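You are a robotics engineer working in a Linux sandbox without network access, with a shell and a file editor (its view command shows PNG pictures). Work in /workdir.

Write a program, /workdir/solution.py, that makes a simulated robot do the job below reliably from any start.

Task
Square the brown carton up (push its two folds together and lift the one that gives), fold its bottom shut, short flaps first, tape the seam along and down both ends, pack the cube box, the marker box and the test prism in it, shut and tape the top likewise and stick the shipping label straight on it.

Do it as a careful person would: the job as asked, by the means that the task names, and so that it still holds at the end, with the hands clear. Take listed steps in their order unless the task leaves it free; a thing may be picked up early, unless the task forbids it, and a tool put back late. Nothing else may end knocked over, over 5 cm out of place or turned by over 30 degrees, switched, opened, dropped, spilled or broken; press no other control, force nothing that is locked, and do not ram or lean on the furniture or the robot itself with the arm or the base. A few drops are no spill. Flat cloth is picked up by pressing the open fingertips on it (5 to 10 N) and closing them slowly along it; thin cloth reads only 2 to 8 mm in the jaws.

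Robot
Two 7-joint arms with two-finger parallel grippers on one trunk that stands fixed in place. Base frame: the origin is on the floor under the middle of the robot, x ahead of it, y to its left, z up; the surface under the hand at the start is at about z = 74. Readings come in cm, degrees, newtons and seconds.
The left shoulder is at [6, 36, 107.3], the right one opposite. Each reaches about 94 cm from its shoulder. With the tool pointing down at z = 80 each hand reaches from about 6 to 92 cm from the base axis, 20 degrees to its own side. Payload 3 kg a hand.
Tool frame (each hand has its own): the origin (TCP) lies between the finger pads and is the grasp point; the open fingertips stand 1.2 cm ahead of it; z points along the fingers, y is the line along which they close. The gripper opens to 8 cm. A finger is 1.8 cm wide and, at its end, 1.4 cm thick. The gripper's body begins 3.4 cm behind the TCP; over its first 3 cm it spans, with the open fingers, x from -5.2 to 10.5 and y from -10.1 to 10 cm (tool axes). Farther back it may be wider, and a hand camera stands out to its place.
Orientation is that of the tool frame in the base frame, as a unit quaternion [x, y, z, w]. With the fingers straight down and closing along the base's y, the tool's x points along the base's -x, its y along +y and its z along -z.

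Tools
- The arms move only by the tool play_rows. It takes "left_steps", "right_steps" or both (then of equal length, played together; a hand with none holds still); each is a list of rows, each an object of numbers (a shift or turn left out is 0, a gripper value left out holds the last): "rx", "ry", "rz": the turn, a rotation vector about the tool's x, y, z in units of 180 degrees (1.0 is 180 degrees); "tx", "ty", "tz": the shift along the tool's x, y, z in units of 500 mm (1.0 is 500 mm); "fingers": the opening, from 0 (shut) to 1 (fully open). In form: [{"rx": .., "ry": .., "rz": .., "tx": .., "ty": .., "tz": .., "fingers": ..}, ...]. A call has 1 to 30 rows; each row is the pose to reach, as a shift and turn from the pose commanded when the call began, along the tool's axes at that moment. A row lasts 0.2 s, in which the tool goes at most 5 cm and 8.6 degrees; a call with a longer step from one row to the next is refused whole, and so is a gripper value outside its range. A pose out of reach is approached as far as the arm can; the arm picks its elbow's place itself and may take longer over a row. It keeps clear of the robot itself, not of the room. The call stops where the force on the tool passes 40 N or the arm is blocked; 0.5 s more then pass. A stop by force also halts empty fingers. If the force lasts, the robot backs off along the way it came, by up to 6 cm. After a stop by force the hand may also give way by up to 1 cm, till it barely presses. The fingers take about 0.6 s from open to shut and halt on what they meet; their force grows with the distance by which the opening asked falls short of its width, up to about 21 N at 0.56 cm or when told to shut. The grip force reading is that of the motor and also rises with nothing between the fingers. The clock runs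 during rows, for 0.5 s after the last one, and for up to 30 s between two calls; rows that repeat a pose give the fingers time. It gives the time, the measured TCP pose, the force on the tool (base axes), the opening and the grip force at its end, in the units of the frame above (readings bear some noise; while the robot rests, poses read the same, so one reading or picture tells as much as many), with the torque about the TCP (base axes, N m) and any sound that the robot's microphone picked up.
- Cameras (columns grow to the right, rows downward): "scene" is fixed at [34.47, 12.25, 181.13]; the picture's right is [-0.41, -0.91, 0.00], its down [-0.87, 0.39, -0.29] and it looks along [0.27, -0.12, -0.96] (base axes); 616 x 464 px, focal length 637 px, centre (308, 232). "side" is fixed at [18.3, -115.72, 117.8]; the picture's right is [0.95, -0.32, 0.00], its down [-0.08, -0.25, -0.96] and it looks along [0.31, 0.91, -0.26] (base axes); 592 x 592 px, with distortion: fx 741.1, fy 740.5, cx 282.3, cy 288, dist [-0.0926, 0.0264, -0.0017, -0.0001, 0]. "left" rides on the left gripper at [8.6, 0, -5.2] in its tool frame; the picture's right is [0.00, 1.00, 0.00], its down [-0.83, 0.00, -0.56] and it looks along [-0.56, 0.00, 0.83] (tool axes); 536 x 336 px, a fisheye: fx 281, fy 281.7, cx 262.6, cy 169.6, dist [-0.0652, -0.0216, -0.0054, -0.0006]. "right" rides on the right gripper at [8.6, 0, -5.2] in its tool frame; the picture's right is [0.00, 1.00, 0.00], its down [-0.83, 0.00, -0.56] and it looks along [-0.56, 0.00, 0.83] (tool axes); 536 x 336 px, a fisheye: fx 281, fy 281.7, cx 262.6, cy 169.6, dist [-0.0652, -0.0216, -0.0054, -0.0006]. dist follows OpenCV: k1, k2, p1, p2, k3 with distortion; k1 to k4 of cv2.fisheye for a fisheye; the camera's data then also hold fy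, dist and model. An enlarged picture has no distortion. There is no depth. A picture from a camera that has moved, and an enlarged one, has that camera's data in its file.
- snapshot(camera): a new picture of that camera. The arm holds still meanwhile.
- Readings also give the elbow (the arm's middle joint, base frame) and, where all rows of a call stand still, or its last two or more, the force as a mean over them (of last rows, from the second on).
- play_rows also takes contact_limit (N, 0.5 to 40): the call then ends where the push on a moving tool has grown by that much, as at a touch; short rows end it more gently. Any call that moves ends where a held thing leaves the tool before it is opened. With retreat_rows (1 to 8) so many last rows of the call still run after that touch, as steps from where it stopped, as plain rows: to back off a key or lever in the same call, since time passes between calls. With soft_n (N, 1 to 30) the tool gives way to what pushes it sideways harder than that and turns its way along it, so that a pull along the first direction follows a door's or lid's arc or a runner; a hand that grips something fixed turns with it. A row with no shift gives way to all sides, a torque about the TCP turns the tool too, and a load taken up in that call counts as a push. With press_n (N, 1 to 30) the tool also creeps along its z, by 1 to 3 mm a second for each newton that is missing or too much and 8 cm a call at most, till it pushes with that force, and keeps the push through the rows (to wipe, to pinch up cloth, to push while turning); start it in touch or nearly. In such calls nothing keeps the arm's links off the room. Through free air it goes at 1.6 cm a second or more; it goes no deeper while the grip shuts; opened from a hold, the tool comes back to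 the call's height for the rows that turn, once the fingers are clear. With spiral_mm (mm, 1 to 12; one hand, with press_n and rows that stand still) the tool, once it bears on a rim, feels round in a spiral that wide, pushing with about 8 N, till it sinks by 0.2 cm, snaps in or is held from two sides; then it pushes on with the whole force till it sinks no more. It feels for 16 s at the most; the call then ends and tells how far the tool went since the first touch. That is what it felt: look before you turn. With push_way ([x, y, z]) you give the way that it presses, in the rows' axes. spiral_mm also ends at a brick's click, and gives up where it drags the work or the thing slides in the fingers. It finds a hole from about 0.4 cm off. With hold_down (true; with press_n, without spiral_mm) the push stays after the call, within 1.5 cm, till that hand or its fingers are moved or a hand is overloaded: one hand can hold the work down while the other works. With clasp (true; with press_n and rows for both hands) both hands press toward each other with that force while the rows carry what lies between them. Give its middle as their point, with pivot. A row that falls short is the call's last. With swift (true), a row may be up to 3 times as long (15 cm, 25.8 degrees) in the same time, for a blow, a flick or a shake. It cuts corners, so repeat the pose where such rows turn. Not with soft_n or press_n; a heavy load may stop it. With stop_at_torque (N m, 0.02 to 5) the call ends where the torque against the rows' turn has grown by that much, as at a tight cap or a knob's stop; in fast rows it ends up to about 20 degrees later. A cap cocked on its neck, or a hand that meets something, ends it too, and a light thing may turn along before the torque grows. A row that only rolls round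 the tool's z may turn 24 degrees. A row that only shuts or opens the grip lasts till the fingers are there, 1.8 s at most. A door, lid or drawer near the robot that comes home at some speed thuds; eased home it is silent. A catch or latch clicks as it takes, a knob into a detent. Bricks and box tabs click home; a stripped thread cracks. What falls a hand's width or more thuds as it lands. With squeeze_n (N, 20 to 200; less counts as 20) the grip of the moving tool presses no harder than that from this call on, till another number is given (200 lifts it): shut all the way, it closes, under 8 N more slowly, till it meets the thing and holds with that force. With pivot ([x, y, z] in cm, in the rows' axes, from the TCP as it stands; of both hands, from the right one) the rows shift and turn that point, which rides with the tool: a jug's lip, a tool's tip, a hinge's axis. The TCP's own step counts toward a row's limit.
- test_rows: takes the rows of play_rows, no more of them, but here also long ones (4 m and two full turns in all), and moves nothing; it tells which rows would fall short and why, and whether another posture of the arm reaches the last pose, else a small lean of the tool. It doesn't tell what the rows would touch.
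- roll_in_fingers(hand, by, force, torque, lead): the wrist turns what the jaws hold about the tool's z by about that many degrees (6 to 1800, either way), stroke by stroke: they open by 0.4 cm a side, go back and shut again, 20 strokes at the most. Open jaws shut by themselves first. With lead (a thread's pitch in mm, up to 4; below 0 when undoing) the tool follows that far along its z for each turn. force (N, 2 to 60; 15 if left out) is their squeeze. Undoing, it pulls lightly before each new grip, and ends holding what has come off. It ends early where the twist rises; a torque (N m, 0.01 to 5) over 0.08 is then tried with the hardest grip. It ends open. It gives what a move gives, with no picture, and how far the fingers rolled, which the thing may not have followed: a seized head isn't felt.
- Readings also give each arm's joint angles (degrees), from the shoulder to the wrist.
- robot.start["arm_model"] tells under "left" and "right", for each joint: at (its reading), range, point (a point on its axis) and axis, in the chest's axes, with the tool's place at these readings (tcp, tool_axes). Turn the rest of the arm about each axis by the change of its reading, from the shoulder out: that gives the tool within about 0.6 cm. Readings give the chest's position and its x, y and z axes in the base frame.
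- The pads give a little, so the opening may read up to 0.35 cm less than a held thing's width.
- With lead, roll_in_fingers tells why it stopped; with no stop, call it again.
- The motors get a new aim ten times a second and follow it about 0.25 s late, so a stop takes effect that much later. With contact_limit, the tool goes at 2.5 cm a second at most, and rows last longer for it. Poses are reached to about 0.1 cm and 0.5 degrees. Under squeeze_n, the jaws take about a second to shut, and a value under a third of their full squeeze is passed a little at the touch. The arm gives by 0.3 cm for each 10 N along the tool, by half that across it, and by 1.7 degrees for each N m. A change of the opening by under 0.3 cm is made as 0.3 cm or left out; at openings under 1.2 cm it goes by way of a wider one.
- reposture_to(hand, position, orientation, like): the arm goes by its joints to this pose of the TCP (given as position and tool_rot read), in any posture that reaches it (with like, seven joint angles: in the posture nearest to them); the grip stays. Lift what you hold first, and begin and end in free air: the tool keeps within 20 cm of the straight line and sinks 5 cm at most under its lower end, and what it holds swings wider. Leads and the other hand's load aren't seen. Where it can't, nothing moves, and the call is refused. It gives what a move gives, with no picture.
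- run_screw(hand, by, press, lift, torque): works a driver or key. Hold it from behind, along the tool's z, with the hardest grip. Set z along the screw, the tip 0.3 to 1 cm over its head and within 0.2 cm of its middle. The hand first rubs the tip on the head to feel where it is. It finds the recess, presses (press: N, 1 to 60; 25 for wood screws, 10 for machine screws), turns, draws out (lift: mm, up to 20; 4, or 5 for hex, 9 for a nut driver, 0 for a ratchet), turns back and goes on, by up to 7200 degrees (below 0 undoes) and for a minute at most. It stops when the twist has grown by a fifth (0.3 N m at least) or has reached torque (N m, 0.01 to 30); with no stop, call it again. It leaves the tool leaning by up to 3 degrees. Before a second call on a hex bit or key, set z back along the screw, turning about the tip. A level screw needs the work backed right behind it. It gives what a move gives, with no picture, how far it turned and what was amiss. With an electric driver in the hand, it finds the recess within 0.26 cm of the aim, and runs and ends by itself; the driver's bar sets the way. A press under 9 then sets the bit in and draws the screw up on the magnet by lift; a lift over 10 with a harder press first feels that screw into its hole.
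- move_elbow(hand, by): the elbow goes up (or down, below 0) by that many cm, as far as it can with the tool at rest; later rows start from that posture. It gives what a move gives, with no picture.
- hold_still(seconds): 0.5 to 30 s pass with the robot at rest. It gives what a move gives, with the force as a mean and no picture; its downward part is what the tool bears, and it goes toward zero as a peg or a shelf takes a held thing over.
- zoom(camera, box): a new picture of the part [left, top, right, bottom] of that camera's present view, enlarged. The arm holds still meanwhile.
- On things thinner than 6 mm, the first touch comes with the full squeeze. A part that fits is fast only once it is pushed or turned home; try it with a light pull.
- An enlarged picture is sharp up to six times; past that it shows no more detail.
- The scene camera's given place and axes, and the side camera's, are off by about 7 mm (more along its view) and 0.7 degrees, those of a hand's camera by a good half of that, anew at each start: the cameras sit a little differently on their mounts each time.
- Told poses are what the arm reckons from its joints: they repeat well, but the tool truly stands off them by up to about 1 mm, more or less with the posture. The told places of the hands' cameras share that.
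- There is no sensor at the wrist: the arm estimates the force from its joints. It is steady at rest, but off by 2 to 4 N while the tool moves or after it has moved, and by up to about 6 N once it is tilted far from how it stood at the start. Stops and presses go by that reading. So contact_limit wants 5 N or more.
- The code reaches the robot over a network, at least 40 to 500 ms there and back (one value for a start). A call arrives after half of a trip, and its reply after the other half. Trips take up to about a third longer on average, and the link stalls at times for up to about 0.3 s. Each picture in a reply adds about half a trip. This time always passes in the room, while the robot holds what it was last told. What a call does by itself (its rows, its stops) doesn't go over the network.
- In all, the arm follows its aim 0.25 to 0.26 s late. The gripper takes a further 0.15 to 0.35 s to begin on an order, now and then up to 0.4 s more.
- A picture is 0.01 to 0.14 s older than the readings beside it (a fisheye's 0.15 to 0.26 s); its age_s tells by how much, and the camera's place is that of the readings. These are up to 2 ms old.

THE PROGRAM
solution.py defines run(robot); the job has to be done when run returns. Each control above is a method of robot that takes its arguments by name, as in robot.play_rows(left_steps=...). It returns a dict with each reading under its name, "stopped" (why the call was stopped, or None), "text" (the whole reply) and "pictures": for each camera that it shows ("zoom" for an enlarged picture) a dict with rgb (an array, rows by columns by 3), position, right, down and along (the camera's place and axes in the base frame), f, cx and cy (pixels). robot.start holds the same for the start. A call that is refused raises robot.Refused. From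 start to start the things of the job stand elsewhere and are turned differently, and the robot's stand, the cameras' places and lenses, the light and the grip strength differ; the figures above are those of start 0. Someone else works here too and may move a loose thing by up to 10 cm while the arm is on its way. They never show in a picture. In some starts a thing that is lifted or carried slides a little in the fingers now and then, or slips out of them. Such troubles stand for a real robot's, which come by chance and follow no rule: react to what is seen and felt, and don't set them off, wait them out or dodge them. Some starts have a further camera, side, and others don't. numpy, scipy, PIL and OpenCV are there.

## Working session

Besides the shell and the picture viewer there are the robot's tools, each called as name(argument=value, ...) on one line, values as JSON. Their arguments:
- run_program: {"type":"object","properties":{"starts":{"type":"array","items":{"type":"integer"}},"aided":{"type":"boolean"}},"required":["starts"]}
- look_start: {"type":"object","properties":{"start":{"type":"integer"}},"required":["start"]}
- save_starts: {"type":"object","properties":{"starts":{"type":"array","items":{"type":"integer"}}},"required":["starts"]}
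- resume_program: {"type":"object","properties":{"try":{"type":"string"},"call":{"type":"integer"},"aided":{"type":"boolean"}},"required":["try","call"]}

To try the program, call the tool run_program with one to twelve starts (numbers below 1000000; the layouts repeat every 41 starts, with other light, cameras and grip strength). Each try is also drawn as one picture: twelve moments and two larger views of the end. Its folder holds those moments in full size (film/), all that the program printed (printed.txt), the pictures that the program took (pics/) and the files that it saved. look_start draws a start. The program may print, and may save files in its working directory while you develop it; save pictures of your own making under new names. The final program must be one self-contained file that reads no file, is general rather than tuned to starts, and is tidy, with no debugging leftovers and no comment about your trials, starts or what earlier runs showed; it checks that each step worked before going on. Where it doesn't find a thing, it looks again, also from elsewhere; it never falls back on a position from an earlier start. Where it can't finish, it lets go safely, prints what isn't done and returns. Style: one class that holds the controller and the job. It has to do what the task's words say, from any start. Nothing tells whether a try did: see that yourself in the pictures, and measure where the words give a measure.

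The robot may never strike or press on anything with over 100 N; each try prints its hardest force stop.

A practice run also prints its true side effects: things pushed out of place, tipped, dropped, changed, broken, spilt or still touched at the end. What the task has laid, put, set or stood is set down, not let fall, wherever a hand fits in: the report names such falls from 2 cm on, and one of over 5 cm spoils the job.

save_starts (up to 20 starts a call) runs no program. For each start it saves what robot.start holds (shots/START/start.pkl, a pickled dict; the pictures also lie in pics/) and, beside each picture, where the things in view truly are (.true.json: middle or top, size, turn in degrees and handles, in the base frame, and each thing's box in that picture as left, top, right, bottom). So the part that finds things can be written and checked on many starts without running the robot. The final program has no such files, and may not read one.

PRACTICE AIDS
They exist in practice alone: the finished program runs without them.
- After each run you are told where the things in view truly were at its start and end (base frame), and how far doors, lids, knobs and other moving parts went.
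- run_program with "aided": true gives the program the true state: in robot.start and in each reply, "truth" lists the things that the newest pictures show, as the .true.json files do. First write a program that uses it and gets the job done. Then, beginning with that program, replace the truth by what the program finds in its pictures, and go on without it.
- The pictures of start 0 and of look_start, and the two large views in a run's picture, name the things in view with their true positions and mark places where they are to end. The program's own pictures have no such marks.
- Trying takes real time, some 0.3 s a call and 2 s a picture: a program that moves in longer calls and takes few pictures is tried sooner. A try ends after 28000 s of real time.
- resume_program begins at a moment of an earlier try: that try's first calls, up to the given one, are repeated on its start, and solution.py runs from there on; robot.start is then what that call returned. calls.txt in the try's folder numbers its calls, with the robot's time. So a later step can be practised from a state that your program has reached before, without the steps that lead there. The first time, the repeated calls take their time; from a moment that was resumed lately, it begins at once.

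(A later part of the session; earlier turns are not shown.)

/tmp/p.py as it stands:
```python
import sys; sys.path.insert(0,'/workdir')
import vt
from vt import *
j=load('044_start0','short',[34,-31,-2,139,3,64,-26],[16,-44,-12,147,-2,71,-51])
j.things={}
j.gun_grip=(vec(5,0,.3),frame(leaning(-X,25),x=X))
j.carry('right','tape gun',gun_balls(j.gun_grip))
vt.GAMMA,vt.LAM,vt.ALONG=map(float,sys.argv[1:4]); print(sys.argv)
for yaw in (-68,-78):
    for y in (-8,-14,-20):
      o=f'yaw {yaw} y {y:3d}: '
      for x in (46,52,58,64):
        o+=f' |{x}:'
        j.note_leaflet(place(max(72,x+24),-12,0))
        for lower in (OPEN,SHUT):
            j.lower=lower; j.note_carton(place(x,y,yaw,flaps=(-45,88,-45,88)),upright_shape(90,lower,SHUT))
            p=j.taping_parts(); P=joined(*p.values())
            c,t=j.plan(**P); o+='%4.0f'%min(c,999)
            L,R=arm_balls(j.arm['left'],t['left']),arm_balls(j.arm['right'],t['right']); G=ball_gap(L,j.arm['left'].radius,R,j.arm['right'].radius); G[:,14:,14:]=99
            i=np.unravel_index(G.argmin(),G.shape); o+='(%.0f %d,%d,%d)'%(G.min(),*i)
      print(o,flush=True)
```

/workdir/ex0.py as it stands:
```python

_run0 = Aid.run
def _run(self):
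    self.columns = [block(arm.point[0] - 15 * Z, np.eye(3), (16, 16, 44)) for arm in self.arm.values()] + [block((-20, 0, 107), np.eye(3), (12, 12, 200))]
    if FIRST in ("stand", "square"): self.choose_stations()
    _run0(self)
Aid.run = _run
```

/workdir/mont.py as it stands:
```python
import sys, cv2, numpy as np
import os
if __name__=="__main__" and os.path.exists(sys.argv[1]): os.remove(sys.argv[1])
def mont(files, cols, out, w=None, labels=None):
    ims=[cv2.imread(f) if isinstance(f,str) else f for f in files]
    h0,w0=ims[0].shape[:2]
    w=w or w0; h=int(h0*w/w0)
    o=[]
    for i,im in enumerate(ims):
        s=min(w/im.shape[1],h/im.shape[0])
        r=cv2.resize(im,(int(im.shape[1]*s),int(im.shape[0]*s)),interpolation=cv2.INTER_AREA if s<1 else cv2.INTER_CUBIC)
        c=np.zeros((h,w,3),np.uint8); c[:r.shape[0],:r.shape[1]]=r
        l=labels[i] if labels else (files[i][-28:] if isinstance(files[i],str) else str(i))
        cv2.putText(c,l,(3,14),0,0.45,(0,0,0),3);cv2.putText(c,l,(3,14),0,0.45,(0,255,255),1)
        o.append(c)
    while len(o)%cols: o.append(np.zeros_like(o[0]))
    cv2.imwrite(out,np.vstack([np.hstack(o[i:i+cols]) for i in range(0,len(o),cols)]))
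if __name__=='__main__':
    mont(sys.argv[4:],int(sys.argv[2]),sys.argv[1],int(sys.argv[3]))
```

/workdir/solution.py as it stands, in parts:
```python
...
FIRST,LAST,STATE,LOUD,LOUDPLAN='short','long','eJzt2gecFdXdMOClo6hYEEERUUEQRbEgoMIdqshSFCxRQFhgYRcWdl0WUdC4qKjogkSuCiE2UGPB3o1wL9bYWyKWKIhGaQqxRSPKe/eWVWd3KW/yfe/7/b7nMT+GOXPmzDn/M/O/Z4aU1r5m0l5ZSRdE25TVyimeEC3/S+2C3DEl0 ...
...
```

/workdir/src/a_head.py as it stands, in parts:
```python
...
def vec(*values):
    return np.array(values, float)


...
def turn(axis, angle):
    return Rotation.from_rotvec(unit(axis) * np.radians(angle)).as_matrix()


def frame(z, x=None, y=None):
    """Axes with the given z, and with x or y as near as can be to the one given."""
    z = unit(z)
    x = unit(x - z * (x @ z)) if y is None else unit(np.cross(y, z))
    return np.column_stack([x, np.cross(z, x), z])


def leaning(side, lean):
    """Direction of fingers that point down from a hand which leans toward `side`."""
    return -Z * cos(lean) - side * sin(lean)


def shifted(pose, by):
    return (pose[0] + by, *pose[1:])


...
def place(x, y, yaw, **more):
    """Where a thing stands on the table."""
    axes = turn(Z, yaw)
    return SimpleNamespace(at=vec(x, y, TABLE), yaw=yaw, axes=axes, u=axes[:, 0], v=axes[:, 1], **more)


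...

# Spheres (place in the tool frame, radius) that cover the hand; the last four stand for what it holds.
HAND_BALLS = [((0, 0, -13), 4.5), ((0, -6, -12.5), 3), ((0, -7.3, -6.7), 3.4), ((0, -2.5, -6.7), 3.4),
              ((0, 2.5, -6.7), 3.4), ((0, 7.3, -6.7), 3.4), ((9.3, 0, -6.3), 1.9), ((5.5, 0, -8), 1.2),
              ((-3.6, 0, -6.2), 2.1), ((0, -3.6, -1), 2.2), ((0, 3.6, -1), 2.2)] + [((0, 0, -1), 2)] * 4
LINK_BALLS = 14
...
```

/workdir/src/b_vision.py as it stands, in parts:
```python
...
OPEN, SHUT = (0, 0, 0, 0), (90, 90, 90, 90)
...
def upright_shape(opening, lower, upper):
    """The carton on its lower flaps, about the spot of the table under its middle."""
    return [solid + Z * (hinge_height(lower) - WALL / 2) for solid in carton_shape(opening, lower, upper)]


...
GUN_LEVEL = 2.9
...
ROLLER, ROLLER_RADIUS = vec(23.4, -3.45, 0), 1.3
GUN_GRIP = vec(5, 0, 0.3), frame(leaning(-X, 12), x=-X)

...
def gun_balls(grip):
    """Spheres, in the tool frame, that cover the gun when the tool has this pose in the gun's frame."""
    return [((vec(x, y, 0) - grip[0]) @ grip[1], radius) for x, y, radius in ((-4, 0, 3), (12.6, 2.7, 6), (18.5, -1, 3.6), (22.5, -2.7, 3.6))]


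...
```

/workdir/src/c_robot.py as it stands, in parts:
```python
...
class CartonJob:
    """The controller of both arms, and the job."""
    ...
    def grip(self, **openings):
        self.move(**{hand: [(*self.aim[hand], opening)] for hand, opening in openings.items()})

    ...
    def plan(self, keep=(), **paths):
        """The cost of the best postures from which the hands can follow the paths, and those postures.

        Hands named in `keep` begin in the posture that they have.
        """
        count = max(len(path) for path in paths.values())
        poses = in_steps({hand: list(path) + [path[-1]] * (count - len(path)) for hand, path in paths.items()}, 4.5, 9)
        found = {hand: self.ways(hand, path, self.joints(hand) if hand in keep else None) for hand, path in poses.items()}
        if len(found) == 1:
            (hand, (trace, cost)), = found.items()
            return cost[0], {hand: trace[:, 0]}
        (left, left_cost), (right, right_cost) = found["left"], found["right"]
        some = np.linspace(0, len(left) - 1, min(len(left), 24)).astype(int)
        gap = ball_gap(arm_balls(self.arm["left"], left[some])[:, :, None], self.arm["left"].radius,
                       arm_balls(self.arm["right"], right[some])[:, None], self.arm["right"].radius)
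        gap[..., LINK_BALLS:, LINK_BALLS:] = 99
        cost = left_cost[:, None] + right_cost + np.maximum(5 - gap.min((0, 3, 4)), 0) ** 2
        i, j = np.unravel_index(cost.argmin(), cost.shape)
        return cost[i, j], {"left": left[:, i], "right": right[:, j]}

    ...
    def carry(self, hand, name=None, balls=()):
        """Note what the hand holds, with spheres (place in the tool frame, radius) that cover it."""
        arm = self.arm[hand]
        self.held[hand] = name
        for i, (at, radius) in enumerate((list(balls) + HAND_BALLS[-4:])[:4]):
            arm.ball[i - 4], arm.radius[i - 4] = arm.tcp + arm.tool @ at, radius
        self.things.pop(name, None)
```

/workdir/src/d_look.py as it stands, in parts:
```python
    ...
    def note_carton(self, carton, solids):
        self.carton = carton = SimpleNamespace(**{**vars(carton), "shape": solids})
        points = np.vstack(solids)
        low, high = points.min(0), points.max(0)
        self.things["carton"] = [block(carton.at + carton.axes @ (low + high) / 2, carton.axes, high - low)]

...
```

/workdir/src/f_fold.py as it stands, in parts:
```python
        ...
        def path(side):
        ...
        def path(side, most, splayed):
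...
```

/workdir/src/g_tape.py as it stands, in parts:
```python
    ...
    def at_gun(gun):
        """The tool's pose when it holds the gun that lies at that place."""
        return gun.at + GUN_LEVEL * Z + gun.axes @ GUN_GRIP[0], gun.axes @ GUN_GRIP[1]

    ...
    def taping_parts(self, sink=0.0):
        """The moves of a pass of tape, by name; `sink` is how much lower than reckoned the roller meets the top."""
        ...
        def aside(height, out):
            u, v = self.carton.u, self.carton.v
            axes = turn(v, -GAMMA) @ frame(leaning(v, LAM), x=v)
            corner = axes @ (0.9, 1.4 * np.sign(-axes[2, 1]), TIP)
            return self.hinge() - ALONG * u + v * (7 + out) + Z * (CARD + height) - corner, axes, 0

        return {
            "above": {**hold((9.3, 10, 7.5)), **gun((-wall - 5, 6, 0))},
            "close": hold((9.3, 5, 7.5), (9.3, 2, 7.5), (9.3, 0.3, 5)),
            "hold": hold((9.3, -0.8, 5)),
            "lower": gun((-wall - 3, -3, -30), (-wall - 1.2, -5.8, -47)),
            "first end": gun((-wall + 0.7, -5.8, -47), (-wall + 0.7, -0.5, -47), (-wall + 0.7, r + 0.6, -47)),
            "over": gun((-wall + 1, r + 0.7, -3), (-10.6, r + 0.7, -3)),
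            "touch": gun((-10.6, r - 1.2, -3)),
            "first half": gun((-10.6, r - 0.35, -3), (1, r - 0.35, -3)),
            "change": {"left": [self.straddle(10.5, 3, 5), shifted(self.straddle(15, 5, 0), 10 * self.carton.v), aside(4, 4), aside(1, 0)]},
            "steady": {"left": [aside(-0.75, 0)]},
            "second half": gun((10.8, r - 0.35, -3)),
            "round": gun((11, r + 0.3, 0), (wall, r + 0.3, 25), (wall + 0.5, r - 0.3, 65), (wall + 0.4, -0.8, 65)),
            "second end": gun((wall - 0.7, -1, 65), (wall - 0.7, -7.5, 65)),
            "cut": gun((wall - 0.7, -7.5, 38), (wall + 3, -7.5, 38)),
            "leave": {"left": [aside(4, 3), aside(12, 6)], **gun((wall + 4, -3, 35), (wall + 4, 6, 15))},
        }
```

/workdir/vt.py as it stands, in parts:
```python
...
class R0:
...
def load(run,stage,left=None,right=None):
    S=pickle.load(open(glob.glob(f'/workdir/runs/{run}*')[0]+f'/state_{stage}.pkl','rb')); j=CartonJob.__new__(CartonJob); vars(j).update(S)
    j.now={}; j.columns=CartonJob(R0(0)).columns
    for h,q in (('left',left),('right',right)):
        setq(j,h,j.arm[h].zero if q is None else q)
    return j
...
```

```bash
cd /workdir; python - <<'E'
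s=open('src/a_head.py').read()
s=s.replace("the last four stand for what it holds","the last eight stand for what it holds").replace("+ [((0, 0, -1), 2)] * 4","+ [((0, 0, -1), 2)] * 8")
open('src/a_head.py','w').write(s)
s=open('src/c_robot.py').read()
s=s.replace("(list(balls) + HAND_BALLS[-4:])[:4]","(list(balls) + HAND_BALLS[-8:])[:8]").replace("arm.ball[i - 4], arm.radius[i - 4]","arm.ball[i - 8], arm.radius[i - 8]")
s=s.replace("min(len(left), 24)","min(len(left), 40)")
open('src/c_robot.py','w').write(s)
s=open('src/b_vision.py').read()
a=s.index("    return [((vec(x, y, 0) - grip[0])"); b=s.index("\n",a)
s=s[:a]+'''    parts = ((-5, 0, 1.9), (-1, 0, 1.9), (10.2, 2.7, 3.3), (12.6, 5.1, 3.3), (15, 2.7, 3.3), (12.6, 0.3, 3.3), (19, -1.5, 3.1), (22.5, -2.7, 3.2))
    return [((vec(x, y, 0) - grip[0]) @ grip[1], radius) for x, y, radius in parts]'''+s[b:]
s=s.replace("GUN_GRIP = vec(5, 0, 0.3), frame(leaning(-X, 12), x=-X)","GUN_GRIP = vec(5, 0, 0.3), frame(leaning(-X, 24), x=X)")
open('src/b_vision.py','w').write(s)
s=open('vt.py').read()
s=s.replace("j.columns=CartonJob(R0(0)).columns","J=CartonJob(R0(0)); j.columns=J.columns; j.arm=J.arm")
open('vt.py','w').write(s)
s=open('ex0.py').read()
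s=s.replace("    if FIRST in","""    for arm in self.arm.values():
        k = 33 - len(arm.link)
        arm.link, arm.ball, arm.radius = (np.concatenate([a] + [a[-1:]] * k) for a in (arm.link, arm.ball, arm.radius))
    if FIRST in""")
open('ex0.py','w').write(s)
E
sed -i 's/for yaw in (-68,-78):/for yaw in (-66,-72):/; s/for y in (-8,-14,-20):/for y in (-6,-11,-16):/' /tmp/p.py
export OMP_NUM_THREADS=1 OPENBLAS_NUM_THREADS=1; python /tmp/p.py 45 36 8 > /tmp/a.txt & python /tmp/p.py 60 36 7 > /tmp/b.txt; wait; cat /tmp/a.txt /tmp/b.txt
```

```text
['/tmp/p.py', '45', '36', '8']
yaw -66 y  -6:  |46:  16(2 27,13,19)  24(2 59,1,12) |52:  17(2 27,13,19)  19(2 27,13,19) |58:  16(2 27,13,19)  16(2 27,13,19) |64:  26(2 56,9,25)  19(2 27,13,19)
yaw -66 y -11:  |46:  15(2 27,13,19)  20(2 27,13,19) |52:  61(2 27,13,19)  17(2 27,13,19) |58:  27(2 27,13,19)  18(2 27,13,19) |64:  28(2 27,13,19)  28(2 27,13,19)
yaw -66 y -16:  |46:  26(2 27,13,19)  41(2 27,13,19) |52:  26(2 27,13,19)  26(2 27,13,19) |58:  47(2 27,13,19)  30(2 27,13,19) |64:  29(2 28,10,10)  36(2 27,13,19)
yaw -72 y  -6:  |46:  40(1 54,8,25)  51(2 27,10,19) |52:  23(2 27,13,19)  29(2 27,13,19) |58:  16(1 56,8,25)  21(2 27,13,19) |64:  20(0 56,9,25)  21(1 56,9,25)
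yaw -72 y -11:  |46:  14(2 27,13,19)  29(2 27,13,19) |52:  14(2 55,8,25)  19(2 27,13,19) |58:  15(2 27,13,19)  17(2 27,13,19) |64:  62(0 56,9,25)  15(1 56,9,25)
yaw -72 y -16:  |46:  20(2 27,13,19)  28(2 27,13,19) |52:  28(2 27,13,19)  16(2 27,13,19) |58:  29(2 55,9,25)  16(2 27,13,19) |64:  60(0 56,9,25)  23(1 56,9,25)
['/tmp/p.py', '60', '36', '7']
yaw -66 y  -6:  |46:  41(-0 27,10,19)  84(2 27,13,19) |52:  22(2 27,13,19)  26(2 27,13,19) |58:  15(2 27,13,19)  17(2 27,13,19) |64:  24(2 27,13,19)  17(2 27,13,19)
yaw -66 y -11:  |46:  21(1 27,10,19)  27(2 27,13,19) |52:  68(2 27,13,19)  25(2 27,13,19) |58:  25(2 27,13,19)  16(2 27,13,19) |64:  26(2 27,13,19)  26(2 27,13,19)
yaw -66 y -16:  |46:  28(2 27,13,19)  41(2 27,13,19) |52:  26(2 27,13,19)  25(2 27,13,19) |58:  45(2 27,13,19)  28(2 27,13,19) |64:  27(2 27,13,19)  34(2 27,13,19)
yaw -72 y  -6:  |46:  74(-2 27,10,19)  64(-0 60,1,12) |52:  26(2 61,1,12)  29(2 27,13,19) |58:  15(2 27,13,19)  20(2 27,13,19) |64:  21(0 60,8,25)  22(1 59,8,25)
yaw -72 y -11:  |46:  17(2 27,13,19)  33(2 27,13,19) |52:  14(2 27,13,19)  24(2 27,13,19) |58:  13(2 27,13,19)  16(2 27,13,19) |64:  58(1 60,8,25)  14(2 60,8,25)
yaw -72 y -16:  |46:  21(2 27,13,19)  31(2 27,13,19) |52:  27(2 27,13,19)  14(2 27,13,19) |58:  27(2 27,13,19)  15(2 27,13,19) |64:  54(1 60,8,25)  20(2 27,13,19)
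```

```bash
cd /workdir; sed -i 's/turn(v, -GAMMA) @ frame(leaning(v, LAM), x=v)/turn(v, -45) @ frame(leaning(v, 36), x=v)/; s/ALONG \* u/8 * u/; s/(1, r - 0.35, -3))/(0.5, r - 0.35, -3))/' src/g_tape.py; cat > /tmp/p.py <<'E'
import sys; sys.path.insert(0,'/workdir')
import vt
from vt import *
j=load('044_start0','short',[34,-31,-2,139,3,64,-26],[16,-44,-12,147,-2,71,-51])
j.things={}
j.gun_grip=GUN_GRIP
nose = vec(ROLLER[0] + 1.1, ROLLER[1], -GUN_LEVEL)
def raising(gun,end,total,py):
    start=gun.at + gun.axes @ (*nose[:2], 0); poses=[]
    for share in np.linspace(0, 1, 17)[1:]:
        pitch=share**py if py>0 else min(1,share*1.6)
        axes = turn(Z, gun.yaw + (total - gun.yaw) * share) @ turn(Y, 90 * pitch)
        at = start + (vec(*end,74) - start) * share + Z * (0.1 + 3 * max(0, pitch - 0.6))
        poses.append((at + axes @ (j.gun_grip[0] - nose), axes @ j.gun_grip[1]))
    return poses
gyaw=float(sys.argv[1])
for gx,sx in ((40,52),(50,54),(60,63)):
    j.lower=OPEN; j.note_carton(place(sx,-10,-72),upright_shape(90,OPEN,SHUT))
    T=sum((q.get('right',[]) for q in j.taping_parts().values()),[])
    c,t=j.plan(right=T); print('tape',round(c),t['right'][0].round(),t['right'][-1].round())
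    gun=place(gx,-64,gyaw); g=j.at_gun(gun)
    for total in (-162,198):
        for py in (-1,1,2):
            o=f'  g{gx} tot {total} py {py}: '
            for end in ((gx+5,-62),(gx+18,-62),(gx+12,-45)):
                P=[shifted(g,12*Z),g]+raising(gun,end,total,py); P+=[shifted(P[-1],18*Z)]
                c,t=j.plan(right=P); c2,t2=j.plan(right=P+T); o+='%4.0f/%-4.0f'%(min(c,999),min(c2,999))+str(t['right'][-1].round().astype(int))
            print(o,flush=True)
E
export OMP_NUM_THREADS=1 OPENBLAS_NUM_THREADS=1; python /tmp/p.py 0 > /tmp/a.txt & python /tmp/p.py 180 > /tmp/b.txt; wait; cat /tmp/a.txt; grep -v 'tot -162' /tmp/b.txt
```

```text
tape 5 [  69.  -43.  -68.  139. -118.    9.   78.] [ 124.  -27.  -62.  131. -103.   60.   90.]
  g40 tot -162 py -1:    2/336 [ 18 -53 -65 150  26  27 -87]   2/260 [ 49 -49 -78 136  24  15 -83]   5/267 [ -67  -40   36  155  102   61 -111]
  g40 tot -162 py 1:    2/142 [ 24 -68 -73 151  -9  25 -62]   2/30  [ 51 -61 -82 136 -12  14 -56]   5/54  [ -42  -33   15  155   96   46 -113]
  g40 tot -162 py 2:    2/435 [ 28 -79 -77 149 -32  29 -46]   2/56  [ 53 -71 -84 134 -37  18 -38]   7/95  [ 46 -79 -79 155 -84  19   9]
  g40 tot 198 py -1:  254/328 [  22   98 -115  149  147  148  -92] 173/328 [  30   95 -110  135  152  128  -85] 304/364 [  64   99 -117  161  140  120  -83]
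  g40 tot 198 py 1:    2/328 [  48   47 -121  144   99  105 -119]   2/222 [  47   40 -104  130  107   88 -113]   9/328 [  83   66 -124  158  115   92 -102]
  g40 tot 198 py 2:    2/266 [  52   43 -122  143   97  100 -120]   2/310 [-127   74   96  134  -43   20  -34]   7/321 [  88   60 -127  157  112   85 -104]
tape 9 [-100.   60.  107.  139. -114.   24.   63.] [ -52.   28.  113.  129. -105.   59.   89.]
  g50 tot -162 py -1:    2/248 [ 41 -48 -74 139  29  18 -87] 865/999 [ 71 -56 -91 121  -6  11 -58]   2/498 [ -82  -28   57  140  108   54 -111]
  g50 tot -162 py 1:    2/115 [ 44 -59 -78 140  -2  15 -65]   2/239 [ 71 -56 -91 121  -5  11 -59]   2/115 [ -75  -23   51  139  106   50 -113]
  g50 tot -162 py 2:    2/72  [ 47 -73 -82 138 -38  20 -38]   2/17  [ 72 -69 -90 119 -41  16 -33]   2/13  [ -11  -14   -6  138   99   31 -118]
  g50 tot 198 py -1:  160/318 [  29   96 -111  139  152  133  -86] 201/318 [  30   92 -107  120  154  114  -82] 148/318 [  61   98 -111  146  147  109  -79]
  g50 tot 198 py 1:    2/276 [  54   32 -111  133  101   83 -116]   2/318 [  34   27  -79  114  103   68 -110]   2/246 [  83   45 -114  141  115   70 -106]
  g50 tot 198 py 2:    2/269 [  55   31 -111  133  100   82 -116]   2/318 [-109   55   89  121   -3   11  -61]   2/245 [  85   41 -115  141  114   67 -107]
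tape 20 [ -84.   61.   97.  123. -113.   24.   58.] [ -39.   31.   94.  118. -110.   53.   85.]
  g60 tot -162 py -1:  999/999 [  65  -31  -90  122   56   23 -103] 999/999 [  99  -41 -112  100   38   18  -87] 999/999 [ -85   55   97  104  117  -21 -171]
  g60 tot -162 py 1:    2/131 [ 66 -65 -89 125 -31  14 -41] 464/999 [  99  -41 -113  100   39   18  -87]   3/282 [ -82    7   71  120   96   23 -116]
  g60 tot -162 py 2:    2/152 [ 66 -66 -89 124 -33  15 -39] 223/999 [-85  48  74 101  19  14 -74]   3/138 [ -35    3   22  120   99   28 -115]
  g60 tot 198 py -1:  292/377 [  30   93 -108  125  153  118  -83] 478/506 [  25   90 -105  101  154  100  -78] 309/378 [  55   94 -107  129  149   98  -76]
  g60 tot 198 py 1:    2/376 [  40   23  -86  119  101   68 -112]   3/376 [  10   30  -50   95  101   58 -104]   3/19  [  67   27  -91  122  111   52 -108]
  g60 tot 198 py 2:  149/800 [-114   66   91  125  -32   15  -40] 999/999 [-88  60  80 102 -16  14 -50]  12/158 [-94  48  81 124 -59  -4   2]
tape 5 [  69.  -43.  -68.  139. -118.    9.   78.] [ 124.  -27.  -62.  131. -103.   60.   90.]
  g40 tot 198 py -1:    5/257 [ -43  -20  -13  144   74   61 -117]   1/29  [ -18   -5  -23  129   83   51 -116]  59/148 [  26  -44  -40  156   74    9 -108]
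  g40 tot 198 py 1:    1/233 [ -15  -25  -37  145   67   51 -114]   1/58  [ -23   -5  -18  129   83   51 -116]   1/13  [   3  -34  -23  155   87   24 -114]
  g40 tot 198 py 2:    1/323 [ -25  -23  -28  145   70   55 -115]   1/75  [ -32   -5  -10  129   84   52 -116]   3/11  [  17  -39  -34  155   81   16 -112]
tape 9 [-100.   60.  107.  139. -114.   24.   63.] [ -52.   28.  113.  129. -105.   59.   89.]
  g50 tot 198 py -1:    1/19  [ -18  -10  -25  133   80   51 -116]   1/14  [ -21    8  -14  114   87   48 -112]   2/9   [  39  -22  -50  138   92   16 -120]
  g50 tot 198 py 1:    1/19  [ -31   -9  -13  133   82   53 -116]   1/14  [ -36    8    2  114   86   46 -112]   1/8   [ -15  -14   -3  138   99   32 -117]
  g50 tot 198 py 2:    1/21  [ -29   -9  -15  133   81   53 -116]   1/14  [ -47    8   13  114   85   45 -112]   2/11  [  15  -16  -30  138   96   25 -119]
tape 20 [ -84.   61.   97.  123. -113.   24.   58.] [ -39.   31.   94.  118. -110.   53.   85.]
  g60 tot 198 py -1:    1/13  [ -40    4    4  119   86   48 -113]   1/13  [ -38   22   11   95   80   39 -104]   1/84  [ -29    3   15  120   99   29 -115]
  g60 tot 198 py 1:    1/40  [ -52    4   16  119   85   47 -113]   1/78  [ -54   25   30   96   73   34 -103]   1/7   [ -23    2    9  120   99   29 -115]
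  g60 tot 198 py 2:    1/25  [ -29    4   -8  119   86   49 -113]   1/17  [ -61   27   39   96   68   31 -101]   1/18  [  -3    2  -11  120  100   30 -115]
```

```bash
cd /workdir; ls; wc -l src/*.py; cat src/a_head.py
```

```text
__pycache__
aid.py
dev.py
ex0.py
ex1.py
fl.py
gn.py
kp.py
ks.py
lay.py
lib.py
mk
mont.py
old
ortho.py
pics
plan.py
runs
shots
slow.py
solution.py
sq.py
src
start0
su.py
v
vt.py
  228 src/a_head.py
  230 src/b_vision.py
  270 src/c_robot.py
  330 src/d_look.py
  251 src/e_square.py
   94 src/f_fold.py
   98 src/g_tape.py
   14 src/y_run.py
 1515 total
"""Erect a carton, pack it, tape it shut and label it, with two arms and their hand cameras.

Lengths are in cm and angles in degrees, in the robot's base frame. A pose is (position, axes).
"""
from types import SimpleNamespace

import cv2
import numpy as np
from scipy.spatial.transform import Rotation

X, Y, Z = np.eye(3)
HANDS = ("left", "right")
TABLE = 74.0
TIP = 1.2  # the fingertips stand this far ahead of the TCP

# The carton: inner length and width, height of its walls, width of its flaps, thickness of the card.
LENGTH, WIDTH, WALL, FLAP, SHORT_FLAP, CARD = 22.0, 16.0, 10.1, 8.0, 7.65, 0.35
SQUEEZE = 0.5  # each hand aims this far into a wall that it clasps


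class Stopped(RuntimeError):
    """A move did not go as it should; the step may be tried again."""


class Unseen(RuntimeError):
    """The pictures do not show what was looked for."""


# ---------------------------------------------------------------- geometry

def vec(*values):
    return np.array(values, float)


def unit(v):
    return np.asarray(v, float) / np.linalg.norm(v)


def sin(angle):
    return np.sin(np.radians(angle))


def cos(angle):
    return np.cos(np.radians(angle))


def wrap(angle, period=360.0):
    return (angle + period / 2) % period - period / 2


def heading(v):
    return np.degrees(np.arctan2(v[1], v[0]))


def turn(axis, angle):
    return Rotation.from_rotvec(unit(axis) * np.radians(angle)).as_matrix()


def frame(z, x=None, y=None):
    """Axes with the given z, and with x or y as near as can be to the one given."""
    z = unit(z)
    x = unit(x - z * (x @ z)) if y is None else unit(np.cross(y, z))
    return np.column_stack([x, np.cross(z, x), z])


def leaning(side, lean):
    """Direction of fingers that point down from a hand which leans toward `side`."""
    return -Z * cos(lean) - side * sin(lean)


def shifted(pose, by):
    return (pose[0] + by, *pose[1:])


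def angle_between(a, b):
    return np.degrees(np.arccos(np.clip((np.trace(a.T @ b) - 1) / 2, -1, 1)))


def blend(a, b, count):
    """`count` even steps from pose a to pose b."""
    twist = Rotation.from_matrix(a[1].T @ b[1]).as_rotvec()
    return [(a[0] + (b[0] - a[0]) * f, a[1] @ Rotation.from_rotvec(twist * f).as_matrix(), *b[2:])
            for f in np.arange(1, count + 1) / count]


def in_steps(paths, step, swing):
    """Cut paths of equal length, whose poses are reached together, into short steps."""
    out = {hand: [path[0]] for hand, path in paths.items()}
    for i in range(1, len(next(iter(paths.values())))):
        need = max(max(np.linalg.norm(p[i][0] - p[i - 1][0]) / step, angle_between(p[i - 1][1], p[i][1]) / swing)
                   for p in paths.values())
        for hand, path in paths.items():
            out[hand] += blend(path[i - 1], path[i], max(1, int(np.ceil(need - 1e-3))))
    return out


def joined(*parts):
    """Moves of one hand or both, which follow each other, as a path of the same length for each hand."""
    paths = {hand: [next(part[hand][0] for part in parts if hand in part)] for hand in HANDS}
    for part in parts:
        count = max(map(len, part.values()))
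        for hand, path in paths.items():
            path += part.get(hand, [])
            path += path[-1:] * (count - len(part.get(hand, [])))
    return paths


def block(middle, axes, size):
    """A cuboid, as an obstacle."""
    return np.asarray(middle, float), axes, np.asarray(size, float) / 2


def corners(box):
    signs = np.array([(i, j, k) for i in (-1, 1) for j in (-1, 1) for k in (-1, 1)])
    return box[0] + (signs * box[2]) @ box[1].T


def distance_to(points, box):
    d = np.abs((points - box[0]) @ box[1]) - box[2]
    return np.linalg.norm(np.maximum(d, 0), axis=-1) + np.minimum(d.max(-1), 0)


def place(x, y, yaw, **more):
    """Where a thing stands on the table."""
    axes = turn(Z, yaw)
    return SimpleNamespace(at=vec(x, y, TABLE), yaw=yaw, axes=axes, u=axes[:, 0], v=axes[:, 1], **more)


# ---------------------------------------------------------------- kinematics

# Spheres (place in the tool frame, radius) that cover the hand; the last eight stand for what it holds.
HAND_BALLS = [((0, 0, -13), 4.5), ((0, -6, -12.5), 3), ((0, -7.3, -6.7), 3.4), ((0, -2.5, -6.7), 3.4),
              ((0, 2.5, -6.7), 3.4), ((0, 7.3, -6.7), 3.4), ((9.3, 0, -6.3), 1.9), ((5.5, 0, -8), 1.2),
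              ((-3.6, 0, -6.2), 2.1), ((0, -3.6, -1), 2.2), ((0, 3.6, -1), 2.2)] + [((0, 0, -1), 2)] * 8
LINK_BALLS = 14


def arm_model(data, origin, axes):
    """Joint axes of one arm in the base frame, and spheres that cover its links."""
    point = np.array(data["point"]) @ axes + origin
    axis = np.array([unit(a) for a in data["axis"]]) @ axes
    tcp = np.array(data["tcp"]) @ axes + origin
    tool = Rotation.from_matrix((np.array(data["tool_axes"]) @ axes).T).as_matrix()
    fore, bulge = axis[4] * np.sign(axis[4] @ (point[4] - point[3])), -axis[5]
    balls = [(1, point[1] + 5.5 * axis[1], 6.5), (1, point[1] - 5.5 * axis[1], 6.5), (1, (point[1] + point[2]) / 2, 6),
             (2, point[2], 6), (2, point[3] + 5.5 * axis[3], 6.2), (3, point[3] - 5.5 * axis[3], 6.2),
             (3, point[4] - 36 * fore, 6), (4, point[4] - 27 * fore, 6), (4, point[4] - 19 * fore + 3 * bulge, 5.5),
             (4, point[4] - 10 * fore + 8 * bulge, 4), (4, point[4] + 8 * bulge, 5), (5, point[4], 5.5),
             (5, tcp - 24.5 * tool[:, 2], 5), (5, tcp - 18.5 * tool[:, 2], 5)]
    balls += [(6, tcp + tool @ at, radius) for at, radius in HAND_BALLS]
    link, ball, radius = map(np.array, zip(*balls))
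    return SimpleNamespace(zero=np.array(data["at"]), limits=np.array(data["range"]), point=point, axis=axis,
                           skew=np.array([np.cross(np.eye(3), a) for a in axis]), tcp=tcp, tool=tool,
                           link=link, ball=ball, radius=radius.astype(float))


def chain(arm, q):
    """Turn and shift of each link, for many postures at once."""
    a = np.radians(q - arm.zero)[:, :, None, None]
    own = np.eye(3) + np.sin(a) * arm.skew + (1 - np.cos(a)) * (arm.skew @ arm.skew)
    offset = arm.point - (own @ arm.point[:, :, None])[..., 0]
    axes, shift = own.copy(), offset.copy()
    for i in range(1, 7):
        shift[:, i] = shift[:, i - 1] + (axes[:, i - 1] @ offset[:, i, :, None])[..., 0]
        axes[:, i] = axes[:, i - 1] @ own[:, i]
    return axes, shift


def tool_pose(arm, q):
    axes, shift = chain(arm, q[None])
    return axes[0, 6] @ arm.tcp + shift[0, 6], axes[0, 6] @ arm.tool


def arm_balls(arm, q):
    axes, shift = chain(arm, q.reshape(-1, 7))
    balls = (axes[:, arm.link] @ arm.ball[:, :, None])[..., 0] + shift[:, arm.link]
    return balls.reshape(*q.shape[:-1], -1, 3)


def solve(arm, q, pose, rounds=3):
    """Least joint motions that take the postures q to the pose, and how far each falls short."""
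    for _ in range(rounds):
        axes, shift = chain(arm, q)
        tcp = axes[:, 6] @ arm.tcp + shift[:, 6]
        point, axis = (axes @ arm.point[:, :, None])[..., 0] + shift, (axes @ arm.axis[:, :, None])[..., 0]
        twist = Rotation.from_matrix(pose[1] @ (axes[:, 6] @ arm.tool).transpose(0, 2, 1)).as_rotvec()
        error = np.hstack([(pose[0] - tcp) / 30, twist])
        size = np.linalg.norm(error, axis=1)
        error *= np.minimum(1, 0.4 / (size + 1e-9))[:, None]
        jac = np.concatenate([np.cross(axis, tcp[:, None] - point) / 30, axis], 2)
        change = jac @ np.linalg.solve(jac.transpose(0, 2, 1) @ jac + 1e-3 * np.eye(6), error[..., None])
        q = np.clip(q + np.degrees(change[..., 0]), *arm.limits.T)
    return q, size * 30


def postures(arm, pose, near):
    """Distinct postures that reach the pose."""
    random = np.random.default_rng(0)
    q = arm.limits.mean(1) + random.uniform(-0.45, 0.45, (200, 7)) * np.ptp(arm.limits, axis=1)
    q[:, 3] = random.uniform(70, 150, len(q))
    q[:40] = near + random.normal(0, 1, (40, 7)) * np.linspace(0, 40, 40)[:, None]
    q, short = solve(arm, q, pose, 30)
    q = q[short < 0.05]
    return q[np.sort(np.unique(np.round(q / 14), axis=0, return_index=True)[1])]


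def follow(arm, q, poses):
    """How the postures q go along the poses, and how far each falls short at worst."""
    trace, worst = [], np.zeros(len(q))
    for pose in poses:
        q, short = solve(arm, q, pose)
        trace.append(q)
        worst = np.maximum(worst, short)
    return np.array(trace), worst


def ball_gap(a, a_radius, b, b_radius):
    """Gaps between two sets of spheres, pair by pair."""
    squared = (a * a).sum(-1)[..., None] + (b * b).sum(-1)[..., None, :] - 2 * a @ np.swapaxes(b, -1, -2)
    return np.sqrt(np.maximum(squared, 0)) - a_radius[:, None] - b_radius


def hand_gap(poses, boxes):
    """Least gap between a hand at these poses and the boxes."""
    at, radius = map(np.array, zip(*HAND_BALLS[:9], HAND_BALLS[-1]))
    balls = np.array([pose[0] + at @ pose[1].T for pose in poses])
    return min((distance_to(balls, box) - radius).min() for box in boxes)
```

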